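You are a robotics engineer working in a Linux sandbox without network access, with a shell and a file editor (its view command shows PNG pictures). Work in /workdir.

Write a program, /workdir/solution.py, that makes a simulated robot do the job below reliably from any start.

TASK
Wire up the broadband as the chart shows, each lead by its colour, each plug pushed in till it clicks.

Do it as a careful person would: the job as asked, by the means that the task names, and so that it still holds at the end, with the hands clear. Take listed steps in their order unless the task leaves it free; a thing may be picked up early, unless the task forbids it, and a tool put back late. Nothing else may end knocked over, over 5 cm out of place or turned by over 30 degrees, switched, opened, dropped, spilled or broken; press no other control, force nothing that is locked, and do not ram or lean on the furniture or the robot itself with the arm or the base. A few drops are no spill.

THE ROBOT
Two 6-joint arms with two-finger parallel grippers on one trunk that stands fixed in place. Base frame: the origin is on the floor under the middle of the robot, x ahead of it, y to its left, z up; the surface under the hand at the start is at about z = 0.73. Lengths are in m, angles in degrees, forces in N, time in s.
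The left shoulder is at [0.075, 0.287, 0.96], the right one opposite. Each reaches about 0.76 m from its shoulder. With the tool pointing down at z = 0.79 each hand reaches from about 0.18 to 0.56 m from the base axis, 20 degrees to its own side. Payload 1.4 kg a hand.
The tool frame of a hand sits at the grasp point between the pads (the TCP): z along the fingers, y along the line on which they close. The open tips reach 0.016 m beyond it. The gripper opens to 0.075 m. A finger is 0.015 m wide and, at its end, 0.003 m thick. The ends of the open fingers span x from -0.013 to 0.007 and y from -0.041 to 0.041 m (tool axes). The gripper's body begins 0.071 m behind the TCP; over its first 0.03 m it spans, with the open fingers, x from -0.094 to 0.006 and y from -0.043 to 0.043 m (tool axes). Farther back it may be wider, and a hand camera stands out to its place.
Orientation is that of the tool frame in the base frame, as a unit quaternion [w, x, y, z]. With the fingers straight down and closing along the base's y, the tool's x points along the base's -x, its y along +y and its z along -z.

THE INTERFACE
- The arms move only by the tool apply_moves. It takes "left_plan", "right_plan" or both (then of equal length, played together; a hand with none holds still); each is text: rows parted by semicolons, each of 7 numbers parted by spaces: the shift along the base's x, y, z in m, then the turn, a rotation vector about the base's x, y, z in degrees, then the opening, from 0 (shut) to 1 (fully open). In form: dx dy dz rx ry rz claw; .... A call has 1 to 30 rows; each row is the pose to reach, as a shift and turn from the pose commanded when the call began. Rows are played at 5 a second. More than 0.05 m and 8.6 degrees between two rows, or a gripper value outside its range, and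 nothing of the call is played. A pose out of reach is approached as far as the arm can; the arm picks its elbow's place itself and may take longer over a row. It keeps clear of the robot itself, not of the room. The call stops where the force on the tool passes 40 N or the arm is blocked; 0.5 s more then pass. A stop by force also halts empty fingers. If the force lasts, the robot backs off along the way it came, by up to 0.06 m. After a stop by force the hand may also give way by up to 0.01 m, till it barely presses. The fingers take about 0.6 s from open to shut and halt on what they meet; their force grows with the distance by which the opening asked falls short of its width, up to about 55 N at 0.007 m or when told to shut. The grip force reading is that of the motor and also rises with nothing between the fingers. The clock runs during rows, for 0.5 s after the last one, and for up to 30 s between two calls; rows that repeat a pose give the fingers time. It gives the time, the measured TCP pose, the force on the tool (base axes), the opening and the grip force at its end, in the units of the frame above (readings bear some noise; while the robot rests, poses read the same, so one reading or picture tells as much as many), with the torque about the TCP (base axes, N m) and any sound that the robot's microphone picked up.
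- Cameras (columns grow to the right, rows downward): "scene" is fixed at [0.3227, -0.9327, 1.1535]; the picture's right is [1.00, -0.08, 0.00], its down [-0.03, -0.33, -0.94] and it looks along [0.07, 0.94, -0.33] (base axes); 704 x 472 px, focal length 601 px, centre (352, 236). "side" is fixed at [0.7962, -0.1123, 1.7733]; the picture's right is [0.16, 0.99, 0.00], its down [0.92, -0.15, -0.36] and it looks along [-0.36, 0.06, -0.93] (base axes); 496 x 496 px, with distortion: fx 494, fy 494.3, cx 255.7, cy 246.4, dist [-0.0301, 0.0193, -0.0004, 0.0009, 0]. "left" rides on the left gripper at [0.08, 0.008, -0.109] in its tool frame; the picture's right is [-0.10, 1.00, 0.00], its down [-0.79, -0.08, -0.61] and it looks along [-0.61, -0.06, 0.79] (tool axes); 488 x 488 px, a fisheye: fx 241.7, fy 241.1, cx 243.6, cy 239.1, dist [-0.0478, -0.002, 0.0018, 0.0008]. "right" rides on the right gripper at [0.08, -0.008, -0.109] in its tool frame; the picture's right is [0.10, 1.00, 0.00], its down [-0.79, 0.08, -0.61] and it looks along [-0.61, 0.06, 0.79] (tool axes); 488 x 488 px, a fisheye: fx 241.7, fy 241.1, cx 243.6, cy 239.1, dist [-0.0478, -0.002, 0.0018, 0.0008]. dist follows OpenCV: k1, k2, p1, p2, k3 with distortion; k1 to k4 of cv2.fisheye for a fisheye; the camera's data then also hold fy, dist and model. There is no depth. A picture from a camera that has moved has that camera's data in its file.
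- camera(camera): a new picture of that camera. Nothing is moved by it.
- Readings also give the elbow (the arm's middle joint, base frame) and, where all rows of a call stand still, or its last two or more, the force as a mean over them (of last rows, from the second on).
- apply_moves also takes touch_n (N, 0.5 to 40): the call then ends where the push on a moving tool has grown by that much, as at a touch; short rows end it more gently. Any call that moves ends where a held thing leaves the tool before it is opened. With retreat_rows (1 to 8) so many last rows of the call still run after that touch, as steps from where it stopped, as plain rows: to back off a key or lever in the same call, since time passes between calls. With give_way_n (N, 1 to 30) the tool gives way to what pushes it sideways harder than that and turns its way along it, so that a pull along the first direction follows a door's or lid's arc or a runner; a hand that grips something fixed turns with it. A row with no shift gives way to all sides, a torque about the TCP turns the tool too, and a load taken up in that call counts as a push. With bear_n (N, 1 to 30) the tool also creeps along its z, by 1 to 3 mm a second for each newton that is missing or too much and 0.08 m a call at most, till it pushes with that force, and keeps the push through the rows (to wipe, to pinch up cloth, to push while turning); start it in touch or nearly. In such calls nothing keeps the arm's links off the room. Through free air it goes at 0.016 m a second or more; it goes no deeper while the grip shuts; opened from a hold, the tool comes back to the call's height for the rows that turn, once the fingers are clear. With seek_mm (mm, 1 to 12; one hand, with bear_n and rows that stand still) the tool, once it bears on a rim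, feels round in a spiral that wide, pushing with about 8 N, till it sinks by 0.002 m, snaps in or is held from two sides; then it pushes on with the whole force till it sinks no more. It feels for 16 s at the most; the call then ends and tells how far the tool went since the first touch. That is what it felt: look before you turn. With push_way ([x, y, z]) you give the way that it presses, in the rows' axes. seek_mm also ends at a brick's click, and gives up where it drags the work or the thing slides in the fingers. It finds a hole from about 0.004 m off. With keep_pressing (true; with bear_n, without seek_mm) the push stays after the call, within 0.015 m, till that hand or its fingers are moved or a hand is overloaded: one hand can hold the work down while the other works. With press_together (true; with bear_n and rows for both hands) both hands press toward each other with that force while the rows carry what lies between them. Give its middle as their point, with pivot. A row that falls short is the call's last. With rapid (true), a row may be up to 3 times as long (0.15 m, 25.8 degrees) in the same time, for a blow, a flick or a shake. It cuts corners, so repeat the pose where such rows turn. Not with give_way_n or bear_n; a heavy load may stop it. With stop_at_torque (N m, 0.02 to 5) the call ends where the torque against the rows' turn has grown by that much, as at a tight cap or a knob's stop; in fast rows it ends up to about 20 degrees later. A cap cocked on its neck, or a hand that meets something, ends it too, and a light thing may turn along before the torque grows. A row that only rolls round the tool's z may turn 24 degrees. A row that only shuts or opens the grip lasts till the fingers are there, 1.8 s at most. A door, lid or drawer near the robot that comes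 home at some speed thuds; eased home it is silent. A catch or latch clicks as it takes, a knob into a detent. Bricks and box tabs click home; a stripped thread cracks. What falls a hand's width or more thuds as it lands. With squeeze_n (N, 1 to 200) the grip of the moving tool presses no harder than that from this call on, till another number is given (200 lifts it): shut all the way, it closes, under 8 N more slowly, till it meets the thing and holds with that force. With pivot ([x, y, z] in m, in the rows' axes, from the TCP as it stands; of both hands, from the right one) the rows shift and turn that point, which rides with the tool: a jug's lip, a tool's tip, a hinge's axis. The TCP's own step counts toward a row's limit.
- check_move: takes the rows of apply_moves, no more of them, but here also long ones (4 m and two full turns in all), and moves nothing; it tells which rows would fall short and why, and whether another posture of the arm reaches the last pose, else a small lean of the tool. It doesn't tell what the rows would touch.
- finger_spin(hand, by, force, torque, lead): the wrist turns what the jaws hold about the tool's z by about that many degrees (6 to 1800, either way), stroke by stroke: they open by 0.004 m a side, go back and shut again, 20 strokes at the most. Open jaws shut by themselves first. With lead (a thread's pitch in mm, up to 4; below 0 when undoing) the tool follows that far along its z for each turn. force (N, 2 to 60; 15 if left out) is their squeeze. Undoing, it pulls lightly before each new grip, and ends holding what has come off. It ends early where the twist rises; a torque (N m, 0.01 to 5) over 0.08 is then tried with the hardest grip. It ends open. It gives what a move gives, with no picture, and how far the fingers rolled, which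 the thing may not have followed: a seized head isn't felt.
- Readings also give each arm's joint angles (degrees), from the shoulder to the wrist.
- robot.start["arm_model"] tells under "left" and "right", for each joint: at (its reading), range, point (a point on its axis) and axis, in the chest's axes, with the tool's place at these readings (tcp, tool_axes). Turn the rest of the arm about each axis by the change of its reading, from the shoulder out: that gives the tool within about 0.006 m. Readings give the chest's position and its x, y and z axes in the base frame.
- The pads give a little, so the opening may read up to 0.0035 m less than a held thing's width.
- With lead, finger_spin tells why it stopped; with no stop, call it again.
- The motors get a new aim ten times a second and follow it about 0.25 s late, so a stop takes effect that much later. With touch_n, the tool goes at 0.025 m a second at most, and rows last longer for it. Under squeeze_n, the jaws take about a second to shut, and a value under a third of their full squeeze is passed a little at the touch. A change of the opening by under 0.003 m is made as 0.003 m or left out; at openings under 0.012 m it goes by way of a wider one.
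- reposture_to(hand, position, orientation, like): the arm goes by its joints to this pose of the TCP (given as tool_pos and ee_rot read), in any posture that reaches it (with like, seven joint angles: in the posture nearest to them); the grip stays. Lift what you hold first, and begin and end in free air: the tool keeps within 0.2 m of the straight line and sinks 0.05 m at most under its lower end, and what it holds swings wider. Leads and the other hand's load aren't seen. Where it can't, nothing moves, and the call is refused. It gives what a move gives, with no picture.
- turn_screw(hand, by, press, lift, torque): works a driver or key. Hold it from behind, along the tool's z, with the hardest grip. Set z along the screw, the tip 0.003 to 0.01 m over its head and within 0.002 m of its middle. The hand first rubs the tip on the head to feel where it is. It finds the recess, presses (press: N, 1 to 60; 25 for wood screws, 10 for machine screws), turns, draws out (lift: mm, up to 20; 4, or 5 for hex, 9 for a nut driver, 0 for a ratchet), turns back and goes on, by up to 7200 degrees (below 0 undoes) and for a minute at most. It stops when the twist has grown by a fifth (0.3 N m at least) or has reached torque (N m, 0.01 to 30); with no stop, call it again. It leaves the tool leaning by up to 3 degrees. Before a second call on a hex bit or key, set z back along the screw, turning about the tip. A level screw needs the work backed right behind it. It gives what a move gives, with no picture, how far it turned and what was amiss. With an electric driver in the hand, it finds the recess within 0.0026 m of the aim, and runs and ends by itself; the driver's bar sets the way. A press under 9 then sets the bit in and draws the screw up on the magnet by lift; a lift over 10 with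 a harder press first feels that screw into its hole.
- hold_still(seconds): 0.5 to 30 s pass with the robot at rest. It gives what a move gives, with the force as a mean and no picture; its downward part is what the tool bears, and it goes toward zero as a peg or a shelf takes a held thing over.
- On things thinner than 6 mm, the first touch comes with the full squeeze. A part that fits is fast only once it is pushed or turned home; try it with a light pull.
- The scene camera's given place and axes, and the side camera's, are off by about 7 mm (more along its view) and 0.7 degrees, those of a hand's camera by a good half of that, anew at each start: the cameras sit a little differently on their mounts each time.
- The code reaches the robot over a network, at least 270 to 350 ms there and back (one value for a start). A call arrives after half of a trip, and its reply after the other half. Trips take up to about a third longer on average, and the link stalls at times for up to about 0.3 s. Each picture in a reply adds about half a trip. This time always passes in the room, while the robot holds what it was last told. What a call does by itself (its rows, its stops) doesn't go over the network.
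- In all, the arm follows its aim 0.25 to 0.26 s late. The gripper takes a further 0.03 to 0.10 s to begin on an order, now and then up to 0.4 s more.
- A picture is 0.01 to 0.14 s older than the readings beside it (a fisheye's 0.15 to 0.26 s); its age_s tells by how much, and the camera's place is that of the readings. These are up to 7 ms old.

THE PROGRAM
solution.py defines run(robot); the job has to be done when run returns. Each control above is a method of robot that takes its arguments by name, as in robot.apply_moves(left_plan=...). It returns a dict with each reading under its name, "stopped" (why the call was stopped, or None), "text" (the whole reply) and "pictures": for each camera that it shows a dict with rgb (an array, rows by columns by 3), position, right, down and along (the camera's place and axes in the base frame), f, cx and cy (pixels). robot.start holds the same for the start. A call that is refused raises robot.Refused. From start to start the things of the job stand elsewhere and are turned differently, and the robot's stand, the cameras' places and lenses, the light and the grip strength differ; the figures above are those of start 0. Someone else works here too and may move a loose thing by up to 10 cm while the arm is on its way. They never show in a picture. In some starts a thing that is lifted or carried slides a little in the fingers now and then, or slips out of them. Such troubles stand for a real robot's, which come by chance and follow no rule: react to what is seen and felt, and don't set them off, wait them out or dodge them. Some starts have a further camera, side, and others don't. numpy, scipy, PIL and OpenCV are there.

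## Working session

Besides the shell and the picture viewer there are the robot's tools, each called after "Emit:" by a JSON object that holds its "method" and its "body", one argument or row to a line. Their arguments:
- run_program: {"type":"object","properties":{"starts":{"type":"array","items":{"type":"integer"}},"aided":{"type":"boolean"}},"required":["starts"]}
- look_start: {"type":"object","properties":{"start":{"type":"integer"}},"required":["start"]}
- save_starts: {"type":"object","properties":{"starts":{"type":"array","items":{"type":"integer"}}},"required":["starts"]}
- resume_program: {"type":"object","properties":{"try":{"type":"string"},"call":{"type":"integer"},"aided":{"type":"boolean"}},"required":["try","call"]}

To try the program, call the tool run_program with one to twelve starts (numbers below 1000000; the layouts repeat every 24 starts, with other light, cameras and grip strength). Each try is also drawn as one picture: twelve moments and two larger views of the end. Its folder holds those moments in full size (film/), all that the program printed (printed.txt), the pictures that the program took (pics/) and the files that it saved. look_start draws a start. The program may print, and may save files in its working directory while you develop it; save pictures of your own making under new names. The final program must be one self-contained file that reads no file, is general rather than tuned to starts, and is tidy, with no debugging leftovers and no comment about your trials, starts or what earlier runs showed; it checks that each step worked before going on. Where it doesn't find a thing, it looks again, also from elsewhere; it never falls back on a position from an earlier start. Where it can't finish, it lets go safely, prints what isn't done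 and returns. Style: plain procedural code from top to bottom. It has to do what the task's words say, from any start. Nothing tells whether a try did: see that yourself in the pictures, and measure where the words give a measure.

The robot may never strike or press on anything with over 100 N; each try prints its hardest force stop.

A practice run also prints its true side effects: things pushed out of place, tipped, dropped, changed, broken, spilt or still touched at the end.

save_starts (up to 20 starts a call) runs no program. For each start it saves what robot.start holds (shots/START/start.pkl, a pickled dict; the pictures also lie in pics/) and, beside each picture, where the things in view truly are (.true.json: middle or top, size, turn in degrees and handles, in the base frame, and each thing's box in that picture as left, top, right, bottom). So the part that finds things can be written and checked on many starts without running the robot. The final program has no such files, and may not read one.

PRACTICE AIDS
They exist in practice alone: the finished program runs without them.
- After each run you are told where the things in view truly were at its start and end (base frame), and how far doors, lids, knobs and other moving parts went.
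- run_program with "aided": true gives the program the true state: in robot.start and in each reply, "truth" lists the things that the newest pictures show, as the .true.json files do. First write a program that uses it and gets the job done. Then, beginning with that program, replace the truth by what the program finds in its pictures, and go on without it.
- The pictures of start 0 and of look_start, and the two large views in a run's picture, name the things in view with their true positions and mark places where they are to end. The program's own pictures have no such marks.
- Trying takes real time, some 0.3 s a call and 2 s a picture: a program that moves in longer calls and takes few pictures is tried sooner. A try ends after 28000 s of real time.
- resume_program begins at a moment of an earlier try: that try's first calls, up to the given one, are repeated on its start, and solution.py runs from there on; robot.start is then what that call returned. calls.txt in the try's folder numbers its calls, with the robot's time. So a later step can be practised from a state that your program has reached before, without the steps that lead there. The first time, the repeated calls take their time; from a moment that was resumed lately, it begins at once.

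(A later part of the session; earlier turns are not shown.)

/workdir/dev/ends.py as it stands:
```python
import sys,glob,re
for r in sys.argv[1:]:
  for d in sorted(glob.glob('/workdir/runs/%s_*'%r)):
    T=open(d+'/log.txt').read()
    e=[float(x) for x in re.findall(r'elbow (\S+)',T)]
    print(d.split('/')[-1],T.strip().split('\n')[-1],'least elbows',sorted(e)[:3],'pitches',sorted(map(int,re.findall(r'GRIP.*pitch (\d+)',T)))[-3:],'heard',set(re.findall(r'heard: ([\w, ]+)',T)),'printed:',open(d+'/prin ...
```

Emit:
{"method": "run_program", "body": {
  "starts": [192,193,194,195,196,197,200,201,203,204,205,206],
  "aided": true
}}

```text
start 192: the program ran to its end; ended at 605 s after 377 calls; force stops 0; side effects: none; picture: runs/039_start192/film.png
truly, at the start (base frame, m): yellow lead middle [0.348, 0.033, 0.732]; yellow plug middle [0.487, 0.033, 0.736], turned -122.0 degrees; yellow plug middle [0.437, -0.049, 0.736], turned -122.0 degrees; blue lead middle [0.292, 0.138, 0.733]; blue plug middle [0.419, 0.171, 0.736], turned -97.0 degrees; blue plug middle [0.408, 0.076, 0.736], turned -97.0 degrees; black lead middle [0.261, -0.361, 0.732]; black plug middle [0.37, -0.289, 0.736], turned -78.0 degrees; black plug middle [0.389, -0.383, 0.736], turned -78.0 degrees; red lead middle [0.383, 0.192, 0.732]; red plug middle [0.503, 0.248, 0.736], turned -86.0 degrees; red plug middle [0.509, 0.153, 0.736], turned -86.0 degrees; white lead middle [0.333, -0.245, 0.732]; white plug middle [0.433, -0.169, 0.735], turned -70.0 degrees; white plug middle [0.465, -0.259, 0.734], turned -70.0 degrees
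truly, at the end (base frame, m): yellow lead middle [0.513, -0.01, 0.757]; yellow plug middle [0.547, 0.115, 0.776], turned -90.0 degrees; yellow plug middle [0.649, -0.035, 0.776], turned -90.0 degrees; blue lead middle [0.46, -0.062, 0.754]; blue plug middle [0.547, 0.057, 0.776], turned -90.0 degrees; blue plug middle [0.547, -0.177, 0.776], turned -90.0 degrees; black lead middle [0.496, -0.2, 0.757]; black plug middle [0.648, -0.089, 0.776], turned -90.0 degrees; black plug middle [0.546, -0.322, 0.776], turned -90.0 degrees; red lead middle [0.428, 0.228, 0.753]; red plug middle [0.547, 0.29, 0.776], turned -90.0 degrees; red plug middle [0.547, 0.173, 0.776], turned -90.0 degrees; white lead middle [0.451, -0.295, 0.755]; white plug middle [0.545, -0.378, 0.776], turned -91.0 degrees; white plug middle [0.544, -0.233, 0.776], turned -90.0 degrees; thumb nut middle [0.33, -0.6, 0.741], turned -90.0 degrees

start 193: the program ran to its end; ended at 614 s after 365 calls; force stops 0; side effects: none; picture: runs/039_start193/film.png
truly, at the start (base frame, m): yellow lead middle [0.351, -0.116, 0.732]; yellow plug middle [0.423, -0.005, 0.736], turned -55.0 degrees; yellow plug middle [0.479, -0.084, 0.736], turned -55.0 degrees; blue lead middle [0.321, 0.086, 0.732]; blue plug middle [0.436, 0.151, 0.736], turned -82.0 degrees; blue plug middle [0.45, 0.056, 0.736], turned -82.0 degrees; black lead middle [0.337, -0.332, 0.733]; black plug middle [0.449, -0.271, 0.736], turned -85.0 degrees; black plug middle [0.466, -0.366, 0.736], turned -85.0 degrees; red lead middle [0.32, 0.262, 0.732]; red plug middle [0.449, 0.29, 0.736], turned -99.0 degrees; red plug middle [0.433, 0.195, 0.736], turned -99.0 degrees; white lead middle [0.361, -0.282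, 0.732]; white plug middle [0.481, -0.232, 0.735], turned -89.0 degrees; white plug middle [0.482, -0.328, 0.734], turned -89.0 degrees
truly, at the end (base frame, m): yellow lead middle [0.49, -0.04, 0.752]; yellow plug middle [0.547, 0.065, 0.776], turned -90.0 degrees; yellow plug middle [0.649, -0.085, 0.776], turned -90.0 degrees; blue lead middle [0.439, -0.11, 0.752]; blue plug middle [0.547, 0.007, 0.776], turned -90.0 degrees; blue plug middle [0.547, -0.227, 0.776], turned -91.0 degrees; black lead middle [0.495, -0.243, 0.756]; black plug middle [0.648, -0.139, 0.776], turned -90.0 degrees; black plug middle [0.546, -0.372, 0.776], turned -90.0 degrees; red lead middle [0.428, 0.179, 0.752]; red plug middle [0.547, 0.24, 0.775], turned -90.0 degrees; red plug middle [0.547, 0.123, 0.776], turned -90.0 degrees; white lead middle [0.454, -0.338, 0.757]; white plug middle [0.545, -0.428, 0.777], turned -90.0 degrees; white plug middle [0.544, -0.283, 0.776], turned -90.0 degrees; thumb nut middle [0.33, -0.65, 0.741], turned -90.0 degrees

start 194: the program ran to its end; ended at 622 s after 376 calls; force stops 0; side effects: none; picture: runs/039_start194/film.png
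truly, at the start (base frame, m): yellow lead middle [0.321, -0.099, 0.734]; yellow plug middle [0.416, -0.008, 0.736], turned -65.0 degrees; yellow plug middle [0.455, -0.095, 0.737], turned -73.0 degrees; blue lead middle [0.379, 0.059, 0.732]; blue plug middle [0.49, 0.084, 0.736], turned -84.0 degrees; blue plug middle [0.501, -0.011, 0.736], turned -84.0 degrees; black lead middle [0.367, -0.389, 0.732]; black plug middle [0.493, -0.355, 0.736], turned -96.0 degrees; black plug middle [0.483, -0.45, 0.736], turned -96.0 degrees; red lead middle [0.281, 0.242, 0.732]; red plug middle [0.397, 0.306, 0.736], turned -82.0 degrees; red plug middle [0.409, 0.211, 0.736], turned -82.0 degrees; white lead middle [0.342, -0.142, 0.732]; white plug middle [0.466, -0.183, 0.735], turned -129.0 degrees; white plug middle [0.402, -0.256, 0.734], turned -125.0 degrees; thumb nut middle [0.33, -0.65, 0.741], turned -90.0 degrees
truly, at the end (base frame, m): yellow lead middle [0.494, -0.053, 0.758]; yellow plug middle [0.547, 0.065, 0.776], turned -90.0 degrees; yellow plug middle [0.648, -0.085, 0.776], turned -89.0 degrees; blue lead middle [0.455, -0.079, 0.753]; blue plug middle [0.547, 0.007, 0.776], turned -90.0 degrees; blue plug middle [0.547, -0.227, 0.776], turned -91.0 degrees; black lead middle [0.497, -0.237, 0.751]; black plug middle [0.648, -0.139, 0.776], turned -90.0 degrees; black plug middle [0.546, -0.372, 0.776], turned -90.0 degrees; red lead middle [0.428, 0.178, 0.753]; red plug middle [0.547, 0.24, 0.776], turned -90.0 degrees; red plug middle [0.547, 0.123, 0.776], turned -90.0 degrees; white lead middle [0.448, -0.359, 0.756]; white plug middle [0.545, -0.428, 0.776], turned -90.0 degrees; white plug middle [0.544, -0.283, 0.776], turned -90.0 degrees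; thumb nut middle [0.33, -0.65, 0.741], turned -90.0 degrees

start 195: the program ran to its end; ended at 512 s after 324 calls; force stops 0; side effects: none; picture: runs/039_start195/film.png
truly, at the start (base frame, m): yellow lead middle [0.317, -0.009, 0.732]; yellow plug middle [0.449, -0.02, 0.736], turned -116.0 degrees; yellow plug middle [0.407, -0.106, 0.736], turned -116.0 degrees; blue lead middle [0.307, 0.147, 0.732]; blue plug middle [0.431, 0.194, 0.736], turned -90.0 degrees; blue plug middle [0.43, 0.098, 0.736], turned -91.0 degrees; black lead middle [0.29, -0.252, 0.732]; black plug middle [0.404, -0.188, 0.736], turned -82.0 degrees; black plug middle [0.416, -0.283, 0.736], turned -82.0 degrees; red lead middle [0.377, 0.365, 0.732]; red plug middle [0.501, 0.41, 0.736], turned -92.0 degrees; red plug middle [0.498, 0.314, 0.736], turned -92.0 degrees; white lead middle [0.372, -0.153, 0.733]; white plug middle [0.508, -0.148, 0.735], turned -117.0 degrees; white plug middle [0.464, -0.233, 0.734], turned -117.0 degrees
truly, at the end (base frame, m): yellow lead middle [0.488, 0.017, 0.753]; yellow plug middle [0.547, 0.115, 0.776], turned -90.0 degrees; yellow plug middle [0.649, -0.035, 0.776], turned -90.0 degrees; blue lead middle [0.459, -0.024, 0.752]; blue plug middle [0.547, 0.057, 0.776], turned -90.0 degrees; blue plug middle [0.547, -0.177, 0.776], turned -91.0 degrees; black lead middle [0.495, -0.197, 0.757]; black plug middle [0.648, -0.089, 0.776], turned -90.0 degrees; black plug middle [0.546, -0.322, 0.776], turned -90.0 degrees; red lead middle [0.428, 0.229, 0.752]; red plug middle [0.547, 0.29, 0.776], turned -90.0 degrees; red plug middle [0.547, 0.173, 0.776], turned -90.0 degrees; white lead middle [0.452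, -0.293, 0.756]; white plug middle [0.545, -0.378, 0.776], turned -91.0 degrees; white plug middle [0.544, -0.233, 0.776], turned -90.0 degrees; thumb nut middle [0.33, -0.6, 0.741], turned -90.0 degrees

start 196: the program ran to its end; ended at 516 s after 315 calls; force stops 0; side effects: none; picture: runs/039_start196/film.png
truly, at the start (base frame, m): yellow lead middle [0.378, -0.071, 0.734]; yellow plug middle [0.493, -0.012, 0.736], turned -85.0 degrees; yellow plug middle [0.501, -0.108, 0.736], turned -85.0 degrees; blue lead middle [0.274, -0.025, 0.732]; blue plug middle [0.378, 0.057, 0.736], turned -73.0 degrees; blue plug middle [0.406, -0.035, 0.736], turned -73.0 degrees; black lead middle [0.354, -0.369, 0.732]; black plug middle [0.468, -0.306, 0.736], turned -83.0 degrees; black plug middle [0.48, -0.402, 0.736], turned -83.0 degrees; red lead middle [0.306, 0.229, 0.732]; red plug middle [0.435, 0.257, 0.736], turned -99.0 degrees; red plug middle [0.42, 0.162, 0.736], turned -99.0 degrees; white lead middle [0.314, -0.154, 0.732]; white plug middle [0.436, -0.107, 0.735], turned -91.0 degrees; white plug middle [0.433, -0.203, 0.734], turned -91.0 degrees
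truly, at the end (base frame, m): yellow lead middle [0.489, 0.013, 0.756]; yellow plug middle [0.547, 0.115, 0.776], turned -90.0 degrees; yellow plug middle [0.649, -0.035, 0.776], turned -90.0 degrees; blue lead middle [0.439, -0.057, 0.751]; blue plug middle [0.547, 0.057, 0.776], turned -90.0 degrees; blue plug middle [0.548, -0.177, 0.776], turned -90.0 degrees; black lead middle [0.497, -0.187, 0.753]; black plug middle [0.648, -0.089, 0.776], turned -90.0 degrees; black plug middle [0.546, -0.322, 0.776], turned -90.0 degrees; red lead middle [0.428, 0.229, 0.753]; red plug middle [0.547, 0.29, 0.776], turned -90.0 degrees; red plug middle [0.547, 0.173, 0.776], turned -90.0 degrees; white lead middle [0.447, -0.299, 0.755]; white plug middle [0.545, -0.378, 0.777], turned -90.0 degrees; white plug middle [0.544, -0.233, 0.776], turned -90.0 degrees; thumb nut middle [0.33, -0.6, 0.741], turned -90.0 degrees

start 197: the program ran to its end; ended at 624 s after 372 calls; force stops 0; side effects: none; picture: runs/039_start197/film.png
truly, at the start (base frame, m): yellow lead middle [0.304, 0.006, 0.734]; yellow plug middle [0.419, 0.01, 0.736], turned -114.0 degrees; yellow plug middle [0.422, -0.076, 0.736], turned -108.0 degrees; blue lead middle [0.303, 0.021, 0.733]; blue plug middle [0.419, 0.074, 0.736], turned -89.0 degrees; blue plug middle [0.431, -0.013, 0.736], turned -86.0 degrees; black lead middle [0.251, -0.278, 0.733]; black plug middle [0.371, -0.278, 0.737], turned -115.0 degrees; black plug middle [0.355, -0.368, 0.736], turned -118.0 degrees; red lead middle [0.349, 0.266, 0.732]; red plug middle [0.478, 0.237, 0.736], turned -124.0 degrees; red plug middle [0.424, 0.157, 0.736], turned -124.0 degrees; white lead middle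 [0.308, -0.201, 0.732]; white plug middle [0.413, -0.122, 0.735], turned -73.0 degrees; white plug middle [0.435, -0.215, 0.734], turned -77.0 degrees
truly, at the end (base frame, m): yellow lead middle [0.489, 0.014, 0.753]; yellow plug middle [0.547, 0.115, 0.776], turned -90.0 degrees; yellow plug middle [0.649, -0.035, 0.776], turned -90.0 degrees; blue lead middle [0.439, -0.061, 0.751]; blue plug middle [0.547, 0.057, 0.776], turned -89.0 degrees; blue plug middle [0.547, -0.177, 0.776], turned -90.0 degrees; black lead middle [0.494, -0.196, 0.763]; black plug middle [0.648, -0.089, 0.776], turned -90.0 degrees; black plug middle [0.546, -0.322, 0.776], turned -90.0 degrees; red lead middle [0.428, 0.228, 0.753]; red plug middle [0.547, 0.29, 0.776], turned -90.0 degrees; red plug middle [0.547, 0.173, 0.776], turned -90.0 degrees; white lead middle [0.452, -0.293, 0.757]; white plug middle [0.545, -0.378, 0.776], turned -90.0 degrees; white plug middle [0.544, -0.233, 0.776], turned -90.0 degrees; thumb nut middle [0.33, -0.6, 0.741], turned -90.0 degrees

start 200: the program ran to its end; ended at 584 s after 351 calls; force stops 1, the hardest at 40 N; side effects: none; picture: runs/039_start200/film.png
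truly, at the start (base frame, m): yellow lead middle [0.335, 0.083, 0.733]; yellow plug middle [0.472, 0.069, 0.736], turned -125.0 degrees; yellow plug middle [0.418, -0.01, 0.736], turned -125.0 degrees; blue lead middle [0.256, 0.096, 0.732]; blue plug middle [0.382, 0.134, 0.736], turned -95.0 degrees; blue plug middle [0.375, 0.038, 0.736], turned -95.0 degrees; black lead middle [0.332, -0.294, 0.732]; black plug middle [0.462, -0.294, 0.736], turned -112.0 degrees; black plug middle [0.427, -0.383, 0.736], turned -112.0 degrees; red lead middle [0.296, 0.325, 0.732]; red plug middle [0.42, 0.37, 0.736], turned -91.0 degrees; red plug middle [0.418, 0.274, 0.736], turned -92.0 degrees; white lead middle [0.357, -0.113, 0.732]; white plug middle [0.484, -0.083, 0.735], turned -98.0 degrees; white plug middle [0.469, -0.177, 0.734], turned -98.0 degrees
truly, at the end (base frame, m): yellow lead middle [0.493, 0.053, 0.752]; yellow plug middle [0.547, 0.165, 0.776], turned -89.0 degrees; yellow plug middle [0.649, 0.015, 0.776], turned -90.0 degrees; blue lead middle [0.439, -0.009, 0.752]; blue plug middle [0.547, 0.107, 0.776], turned -89.0 degrees; blue plug middle [0.547, -0.127, 0.776], turned -90.0 degrees; black lead middle [0.497, -0.137, 0.753]; black plug middle [0.648, -0.039, 0.776], turned -90.0 degrees; black plug middle [0.546, -0.272, 0.776], turned -90.0 degrees; red lead middle [0.428, 0.278, 0.752]; red plug middle [0.547, 0.34, 0.776], turned -90.0 degrees; red plug middle [0.547, 0.223, 0.776], turned -89.0 degrees; white lead middle [0.447, -0.249, 0.754]; white plug middle [0.546, -0.328, 0.776], turned -90.0 degrees; white plug middle [0.544, -0.183, 0.776], turned -90.0 degrees; thumb nut middle [0.33, -0.55, 0.741], turned -90.0 degrees

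start 201: the program ran to its end; ended at 569 s after 353 calls; force stops 0; side effects: none; picture: runs/039_start201/film.png
truly, at the start (base frame, m): yellow lead middle [0.293, 0.056, 0.732]; yellow plug middle [0.423, 0.046, 0.736], turned -112.0 degrees; yellow plug middle [0.383, -0.04, 0.736], turned -116.0 degrees; blue lead middle [0.28, 0.161, 0.734]; blue plug middle [0.408, 0.216, 0.736], turned -81.0 degrees; blue plug middle [0.395, 0.127, 0.736], turned -79.0 degrees; black lead middle [0.324, -0.276, 0.732]; black plug middle [0.454, -0.283, 0.736], turned -113.0 degrees; black plug middle [0.415, -0.37, 0.736], turned -114.0 degrees; red lead middle [0.327, 0.338, 0.732]; red plug middle [0.457, 0.364, 0.736], turned -100.0 degrees; red plug middle [0.44, 0.269, 0.736], turned -100.0 degrees; white lead middle [0.279, -0.207, 0.734]; white plug middle [0.397, -0.148, 0.735], turned -79.0 degrees; white plug middle [0.399, -0.228, 0.735], turned -78.0 degrees
truly, at the end (base frame, m): yellow lead middle [0.439, 0.012, 0.752]; yellow plug middle [0.497, 0.115, 0.776], turned -89.0 degrees; yellow plug middle [0.599, -0.035, 0.776], turned -90.0 degrees; blue lead middle [0.389, -0.06, 0.751]; blue plug middle [0.497, 0.057, 0.776], turned -90.0 degrees; blue plug middle [0.497, -0.177, 0.776], turned -90.0 degrees; black lead middle [0.449, -0.208, 0.756]; black plug middle [0.598, -0.089, 0.776], turned -90.0 degrees; black plug middle [0.496, -0.322, 0.776], turned -90.0 degrees; red lead middle [0.378, 0.229, 0.753]; red plug middle [0.497, 0.29, 0.776], turned -90.0 degrees; red plug middle [0.497, 0.173, 0.776], turned -90.0 degrees; white lead middle [0.413, -0.265, 0.756]; white plug middle [0.495, -0.378, 0.776],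 turned -91.0 degrees; white plug middle [0.494, -0.233, 0.776], turned -90.0 degrees; thumb nut middle [0.35, -0.6, 0.741], turned -90.0 degrees

start 203: the program ran to its end; ended at 625 s after 376 calls; force stops 0; side effects: none; picture: runs/039_start203/film.png
truly, at the start (base frame, m): yellow lead middle [0.358, -0.002, 0.732]; yellow plug middle [0.488, 0.022, 0.736], turned -101.0 degrees; yellow plug middle [0.47, -0.072, 0.736], turned -101.0 degrees; blue lead middle [0.348, 0.16, 0.732]; blue plug middle [0.475, 0.194, 0.736], turned -96.0 degrees; blue plug middle [0.465, 0.098, 0.736], turned -96.0 degrees; black lead middle [0.393, -0.421, 0.732]; black plug middle [0.504, -0.352, 0.736], turned -80.0 degrees; black plug middle [0.52, -0.447, 0.736], turned -80.0 degrees; red lead middle [0.321, 0.374, 0.732]; red plug middle [0.453, 0.372, 0.736], turned -112.0 degrees; red plug middle [0.417, 0.283, 0.736], turned -112.0 degrees; white lead middle [0.295, -0.146, 0.732]; white plug middle [0.424, -0.13, 0.735], turned -104.0 degrees; white plug middle [0.399, -0.222, 0.734], turned -104.0 degrees
truly, at the end (base frame, m): yellow lead middle [0.489, 0.012, 0.752]; yellow plug middle [0.547, 0.115, 0.776], turned -90.0 degrees; yellow plug middle [0.649, -0.035, 0.776], turned -90.0 degrees; blue lead middle [0.438, -0.059, 0.752]; blue plug middle [0.547, 0.057, 0.776], turned -89.0 degrees; blue plug middle [0.547, -0.176, 0.776], turned -92.0 degrees; black lead middle [0.496, -0.189, 0.753]; black plug middle [0.648, -0.089, 0.776], turned -90.0 degrees; black plug middle [0.546, -0.322, 0.776], turned -90.0 degrees; red lead middle [0.428, 0.228, 0.752]; red plug middle [0.547, 0.29, 0.776], turned -90.0 degrees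; red plug middle [0.547, 0.173, 0.776], turned -90.0 degrees; white lead middle [0.448, -0.299, 0.754]; white plug middle [0.545, -0.378, 0.776], turned -90.0 degrees; white plug middle [0.544, -0.233, 0.776], turned -90.0 degrees; thumb nut middle [0.33, -0.6, 0.741], turned -90.0 degrees

start 204: the program ran to its end; ended at 545 s after 339 calls; force stops 1, the hardest at 40 N; side effects: none; picture: runs/039_start204/film.png
truly, at the start (base frame, m): yellow lead middle [0.372, -0.096, 0.733]; yellow plug middle [0.493, -0.052, 0.736], turned -91.0 degrees; yellow plug middle [0.492, -0.148, 0.736], turned -91.0 degrees; blue lead middle [0.3, 0.038, 0.732]; blue plug middle [0.431, 0.023, 0.736], turned -118.0 degrees; blue plug middle [0.386, -0.062, 0.736], turned -118.0 degrees; black lead middle [0.296, -0.362, 0.732]; black plug middle [0.423, -0.365, 0.736], turned -108.0 degrees; black plug middle [0.391, -0.455, 0.736], turned -116.0 degrees; red lead middle [0.329, 0.271, 0.732]; red plug middle [0.459, 0.252, 0.736], turned -120.0 degrees; red plug middle [0.412, 0.169, 0.736], turned -120.0 degrees; white lead middle [0.316, -0.246, 0.732]; white plug middle [0.443, -0.226, 0.735], turned -98.0 degrees; white plug middle [0.424, -0.319, 0.734], turned -107.0 degrees
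truly, at the end (base frame, m): yellow lead middle [0.488, -0.036, 0.757]; yellow plug middle [0.547, 0.065, 0.776], turned -90.0 degrees; yellow plug middle [0.649, -0.085, 0.776], turned -90.0 degrees; blue lead middle [0.439, -0.106, 0.751]; blue plug middle [0.547, 0.007, 0.776], turned -90.0 degrees; blue plug middle [0.547, -0.227, 0.776], turned -90.0 degrees; black lead middle [0.495, -0.24, 0.756]; black plug middle [0.648, -0.139, 0.776], turned -90.0 degrees; black plug middle [0.546, -0.372, 0.776], turned -90.0 degrees; red lead middle [0.428, 0.178, 0.752]; red plug middle [0.547, 0.24, 0.776], turned -90.0 degrees; red plug middle [0.547, 0.123, 0.776], turned -90.0 degrees; white lead middle [0.454, -0.333, 0.755]; white plug middle [0.545, -0.428, 0.776], turned -90.0 degrees; white plug middle [0.544, -0.283, 0.776], turned -90.0 degrees; thumb nut middle [0.33, -0.65, 0.741], turned -90.0 degrees

start 205: the program ran to its end; ended at 586 s after 358 calls; force stops 0; side effects: none; picture: runs/039_start205/film.png
truly, at the start (base frame, m): yellow lead middle [0.36, -0.113, 0.732]; yellow plug middle [0.459, -0.026, 0.736], turned -70.0 degrees; yellow plug middle [0.492, -0.116, 0.736], turned -70.0 degrees; blue lead middle [0.355, 0.102, 0.732]; blue plug middle [0.467, 0.172, 0.736], turned -79.0 degrees; blue plug middle [0.485, 0.077, 0.736], turned -79.0 degrees; black lead middle [0.38, -0.524, 0.732]; black plug middle [0.47, -0.429, 0.736], turned -65.0 degrees; black plug middle [0.51, -0.516, 0.736], turned -65.0 degrees; red lead middle [0.244, 0.228, 0.731]; red plug middle [0.371, 0.261, 0.736], turned -97.0 degrees; red plug middle [0.36, 0.171, 0.736], turned -94.0 degrees; white lead middle [0.384,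 -0.255, 0.732]; white plug middle [0.513, -0.232, 0.735], turned -102.0 degrees; white plug middle [0.492, -0.326, 0.734], turned -102.0 degrees
truly, at the end (base frame, m): yellow lead middle [0.489, -0.04, 0.756]; yellow plug middle [0.547, 0.065, 0.776], turned -90.0 degrees; yellow plug middle [0.649, -0.085, 0.776], turned -89.0 degrees; blue lead middle [0.439, -0.115, 0.751]; blue plug middle [0.547, 0.007, 0.776], turned -89.0 degrees; blue plug middle [0.547, -0.227, 0.776], turned -90.0 degrees; black lead middle [0.495, -0.241, 0.756]; black plug middle [0.648, -0.139, 0.776], turned -90.0 degrees; black plug middle [0.546, -0.372, 0.776], turned -90.0 degrees; red lead middle [0.428, 0.178, 0.753]; red plug middle [0.547, 0.24, 0.776], turned -90.0 degrees; red plug middle [0.547, 0.123, 0.776], turned -90.0 degrees; white lead middle [0.453, -0.334, 0.755]; white plug middle [0.545, -0.428, 0.776], turned -90.0 degrees; white plug middle [0.544, -0.283, 0.776], turned -90.0 degrees; thumb nut middle [0.33, -0.65, 0.741], turned -90.0 degrees

start 206: the program ran to its end; ended at 707 s after 428 calls; force stops 0; side effects: none; picture: runs/039_start206/film.png
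truly, at the start (base frame, m): yellow lead middle [0.337, -0.043, 0.732]; yellow plug middle [0.458, 0.003, 0.736], turned -88.0 degrees; yellow plug middle [0.461, -0.091, 0.736], turned -95.0 degrees; blue lead middle [0.311, 0.077, 0.732]; blue plug middle [0.412, 0.165, 0.736], turned -68.0 degrees; blue plug middle [0.439, 0.074, 0.736], turned -71.0 degrees; black lead middle [0.37, -0.345, 0.733]; black plug middle [0.501, -0.334, 0.736], turned -107.0 degrees; black plug middle [0.471, -0.425, 0.736], turned -110.0 degrees; red lead middle [0.382, 0.397, 0.732]; red plug middle [0.514, 0.408, 0.736], turned -106.0 degrees; red plug middle [0.486, 0.316, 0.736], turned -106.0 degrees; white lead middle [0.329, -0.256, 0.733]; white plug middle [0.441, -0.183, 0.735], turned -78.0 degrees; white plug middle [0.452, -0.279, 0.735], turned -74.0 degrees
truly, at the end (base frame, m): yellow lead middle [0.489, 0.012, 0.755]; yellow plug middle [0.547, 0.115, 0.776], turned -90.0 degrees; yellow plug middle [0.649, -0.035, 0.776], turned -90.0 degrees; blue lead middle [0.439, -0.059, 0.749]; blue plug middle [0.547, 0.057, 0.776], turned -90.0 degrees; blue plug middle [0.547, -0.177, 0.776], turned -91.0 degrees; black lead middle [0.496, -0.185, 0.761]; black plug middle [0.648, -0.089, 0.776], turned -90.0 degrees; black plug middle [0.545, -0.322, 0.775], turned -90.0 degrees; red lead middle [0.428, 0.229, 0.753]; red plug middle [0.547, 0.29, 0.776], turned -90.0 degrees; red plug middle [0.547, 0.173, 0.776], turned -90.0 degrees; white lead middle [0.444, -0.309, 0.752]; white plug middle [0.545, -0.377, 0.776], turned -94.0 degrees; white plug middle [0.544, -0.233, 0.775], turned -90.0 degrees; thumb nut middle [0.33, -0.6, 0.741], turned -90.0 degrees
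```

```bash
cd /workdir; python dev/ends.py 039 | cut -c1-250; dev/rep.sh 039 | cut -c1-330
```

```text
039_start192 [377 605s] END least elbows [47.4, 48.9, 50.8] pitches [36, 37, 42] heard {'snap'} printed: 
039_start193 [365 614s] END least elbows [45.2, 46.5, 47.0] pitches [36, 36, 36] heard {'snap'} printed: 
039_start194 [376 622s] END least elbows [47.1, 59.9, 68.7] pitches [36, 36, 36] heard {'snap'} printed: 
039_start195 [324 512s] END least elbows [44.3, 45.6, 83.0] pitches [36, 37, 42] heard {'snap'} printed: 
039_start196 [315 516s] END least elbows [46.2, 56.2, 79.1] pitches [36, 36, 42] heard {'snap'} printed: 
039_start197 [372 623s] END least elbows [41.3, 46.5, 46.5] pitches [36, 36, 45] heard {'snap'} printed: 
039_start200 [351 584s] END least elbows [43.3, 49.8, 91.9] pitches [37, 45, 48] heard {'snap'} printed: 
039_start201 [353 569s] END least elbows [57.5, 69.3, 71.0] pitches [36, 36, 37] heard {'snap'} printed: 
039_start203 [376 625s] END least elbows [45.0, 45.8, 85.7] pitches [36, 39, 45] heard {'snap'} printed: 
039_start204 [339 545s] END least elbows [44.0, 44.8, 72.3] pitches [36, 36, 42] heard {'snap'} printed: 
039_start205 [358 586s] END least elbows [48.3, 49.6, 54.5] pitches [36, 39, 39] heard {'snap'} printed: 
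039_start206 [428 707s] END least elbows [42.7, 45.8, 48.1] pitches [36, 36, 45] heard {'snap'} printed: 
== 039_start192 [377 605s] END
[32 42s] survey
@210 blu/ROU #63l [-124 193 ] 75 S g13.8/p14 -> shifted
@231 blu/ROU #65l [-123 146 ] 76 S g1.8/p14 -> shifted
@277 red/ROU #75l [-55 146 ] 14 S g2.1/p14 -> shifted
plain: 10
== 039_start193 [365 614s] END
[32 45s] survey
@58 whi/DRI #19r [ -75 -249 ] 0 -> put off/lost
@85 whi/DRI #27r [ -75 -248 ] 1 S g24.2/p0 off[1.13, -0.22, 19.27] -> not gripped
@94 red/ROU #29l [-128 276 ] -8 g14.0/p36 P+ g14.0/p36 P-[1.5 0. 0. ] 22 went [ 0.4 0.9 -0. ] n (10.9 0.0 -0.1) tilt -2 elbow 90.2 -> home
    [153 253s] HOME? #43 LINE [3.5 5.8] true-est nose [-0.27  0.   -0.12
@129 red/TEL #37l [-107 367 ] 31 g14.0/p36 P+ g14.0/p36 P-[3.5 0. 0. ] 22 went [0.6 0.2 0.4] n (10.9 0.0 -0.1) tilt -2 elbow 101.5 -> home
@190 whi/DRI #52r [ -75 -248 ] 1 S g2.3/p14 -> shifted
@231 whi/BAC #61r [ -77 -153 ] 0 g14.8/p36 P-[12.1 1.3 1.1] 22 went [10.5 2. 2.2] n (-6.0 -2.0 -1.0) tilt 0 elbow 102.6 STOP(press) P+ -> home
@305 yel/ROU #82r [-136 81 ] 76 g14.0/p36 P-[14.7 -0.3 0.5] 22 went [11.4 0.4 1. ] n (-2.0 0.0 -1.0) tilt 0 elbow 45.2 P+ -> home
plain: 6
== 039_start194 [376 622s] END
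[32 44s] survey
@111 whi/DRI #33r [-155 -178 ] -36 g12.2/p36 P-[ 7.9 0.6 -2.7] 22 went [ 6.7 0.4 -2.8] n (-4.8 -0.8 2.0) tilt 0 elbow 109.5 STOP(press) P+ -> home
@137 whi/BAC #40r [ -93 -104 ] -39 S g1.9/p0 -> shifted
@153 whi/BAC #42r [-137 -91 ] 14 S g5.7/p14 -> shifted
@241 yel/ROU #65r [-148 78 ] 75 S g14.1/p14 -> shifted
@255 yel/ROU #67l [-136 102 ] 49 g14.1/p36 P-[15.5 1.7 -2.1] 22 went [ 4.5 2.5 -7.6] n (-5.0 -1.0 2.0) tilt 0 elbow 83.1 STOP(press) P-[0 0 0] 28 went [-0.3 1.3 -0.1] elbow 81.5 P+ -> home
plain: 8
== 039_start195 [324 512s] END
[32 42s] survey
@56 whi/DRI #19r [ -93 -204 ] -26 g12.1/p36 off[3.68, 1.5, 0.69] P-[ 8.9 -0.2 -0.1] 22 went [ 9.4 -1.2 -0.2] n (-5.8 -0.8 0.0) tilt 0 elbow 106.8 STOP(press) P+ -> home
@184 red/ROU #54l [-64 344 ] -1 g13.9/p36 P-[15.8 -0.3 0.8] 22 went [14.9 0.2 0.8] n (-6.0 1.0 -1.0) tilt 0 elbow 101.3 STOP(press) P+ -> home
plain: 8
== 039_start196 [315 516s] END
[32 44s] survey
@232 whi/BAC #67r [-117 -43 ] 32 g14.7/p36 off[3.03, 1.51, 5.76] HELD#69 s5.1 fit[-1.0, -1.4, 0.0] true[-0.8, -2.2, 0.0] P+ -> home
plain: 9
== 039_start197 [372 623s] END
[32 44s] survey
@57 yel/ROU #19l [-144 42 ] -24 S g4.4/p14 -> shifted
@97 whi/DRI #28r [-123 -185 ] 14 g11.7/p36 P-[10. -0.8 0.5] 22 went [ 4.8 0.1 -3.6] n (-6.8 0.2 -1.0) tilt 0 elbow 106.3 STOP(press) P-[0 0 0] 28 went [ 0.1 -0.3 1.1] elbow 105.7 P+ -> home
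@133 bla/FIB #39r [-165 -219 ] 45 -> put off/lost
@211 blu/ROU #61l [-139 110 ] 39 -> put off/lost
@243 blu/ROU #69l [-137 110 ] 61 S g13.8/p14 -> shifted
@285 blu/ROU #78r [-175 92 ] 68 g14.1/p36 P-[18.3 -0.2 0.2] 22 went [15.4 0. 1.2] n (-7.0 0.0 0.0) tilt 0 elbow 46.5 P+ -> home
plain: 8
== 039_start200 [351 584s] END
[32 44s] survey
@108 whi/BAC #33r [ -74 -104 ] -3 S g2.6/p14 -> shifted
@280 red/TEL #78l [-135 349 ] 37 g14.0/p36 P-[16.6 -1.3 2.1] 22 went [ 5. -0.7 1.1] n (-5.1 2.4 -3.0) tilt 0 elbow 107.7 STOP(press) P-[0 0 0] 28 went [-0.1 0.2 0.8] elbow 107.3 P+ -> home
plain: 9
== 039_start201 [353 569s] END
[32 42s] survey
@58 whi/DRI #19r [-107 -197 ] 12 g12.0/p36 P-[9.5 0. 0.2] 22 went [ 9.5 -0.9 0.2] n (-6.8 -0.8 -0.1) tilt 3 elbow 119.9 STOP(press) P+ -> home
@184 yel/ROU #54l [-71 93 ] 46 g14.1/p36 P-[14.5 0.5 -1.2] 22 went [ 3. 2.3 -7.8] n (-4.1 0.4 1.0) tilt 0 elbow 110.5 STOP(press) P-[0 0 0] 28 went [-0.1 2.1 0.7] elbow 109.5 P-[14.9 1.6 -0.7] 22 went [13.5 0.5 -1.2] n (-4.1 -1.0 0.4) tilt -1 elbow 111.7 STOP(press) P+ -> home
@224 blu/ROU #65r [-119 118 ] 58 S g1.8/p0 -> shifted
plain: 8
== 039_start203 [376 625s] END
    [32 43s] GUESS ('FIBRE', 'POWER') [-131. -431.] 11
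[32 43s] survey
@82 bla/BAC #26r [ -42 -374 ] -70 g11.1/p36 W P-[14. 0.4 1.4] 22 went [10.6 0.8 1.8] n (-6.3 -1.0 -2.0) tilt 0 elbow 104.6 STOP(press) P+ -> home
@134 blu/DRI #40l [-97 129 ] -6 g14.0/p36 HELD#42 s7.2 fit[-1.2, 2.1, -7.0] true[0.7, 1.6, -10.0] P-[14.7 -1.8 0.5] 22 went [11.1 -1.6 1.7] n (-2.1 1.2 -0.7) tilt -3 elbow 87.9 STOP(press) P+ -> home
@219 yel/ROU #62l [-53 92 ] 53 S g2.7/p14 -> shifted
@243 red/ROU #64l [-145 314 ] -22 g14.0/p36 HELD#66 s7.2 fit[-1.1, 0.2, -5.0] true[-0.0, 0.7, -8.0] P-[14.5 0.9 -0.5] 22 went [12.5 0.6 -0.3] n (-2.1 0.0 0.9) tilt -2 elbow 96.1 STOP(press) P+ -> home
@271 yel/ROU #72r [-107 86 ] 73 S g13.8/p0 -> shifted
plain: 7
== 039_start204 [339 545s] END
[32 43s] survey
@105 yel/FIB #33r [-67 -63 ] -30 g14.0/p42 STOP(press) P+ -> home
@241 whi/BAC #69r [ -44 -106 ] 27 S g5.1/p14 -> shifted
plain: 9
== 039_start205 [358 586s] END
[32 43s] survey
@238 yel/ROU #69l [-102 56 ] 21 S g2.7/p14 -> shifted
@255 yel/ROU #72r [-85 51 ] 55 S g2.2/p14 -> shifted
plain: 10
== 039_start206 [428 707s] END
[32 44s] survey
@179 yel/ROU #54l [-104 34 ] 2 S g14.0/p14 -> shifted
@246 bla/FIB #71r [ -17 -315 ] -51 ERR[-0.65 -3.67  0.  ] S g0.0/p14 off[0.72, -1.25, 4.26] -> lost
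[269 442s] survey
@269 red/TEL #77l [-45 431 ] 35 g14.0/p36 P-[15.1 0.6 1.2] 22 went [12.2 0.9 2.2] n (-4.0 0.0 -2.0) tilt 0 elbow 108.8 STOP(press) P+ -> home
    [299 495s] GUESS ('FIBRE', 'POWER') [   5. -382.] -62
@295 bla/FIB #86r [ -20 -313 ] 111 ERR[-3.12  9.13  0.  ] S -> out of reach
@303 bla/FIB #87r [ -16 -317 ] -50 ERR[-3.32 -3.98  0.  ] S g0.0/p0 off[2.01, 0.64, 8.23] -> lost
[323 535s] survey
@323 bla/FIB #93r [ -12 -334 ] -94 ERR[-23.04   5.59   0.  ] S -> out of reach
@326 bla/FIB #94r [ -17 -317 ] 121 ERR[3.35 6.53 0.  ] S -> out of reach
@328 bla/FIB #95r [ -22 -309 ] 111 ERR[-7.48  8.85  0.  ] S -> out of reach
    [332 548s] GUESS ('FIBRE', 'POWER') [  -4. -383.] -80
@330 bla/FIB #98r [ -16 -315 ] -47 ERR[-2.18 -6.2   0.  ] S g2.0/p14 -> shifted
@350 bla/FIB #100r [ -55 -260 ] -47 S g2.0/p14 -> shifted
plain: 9
```

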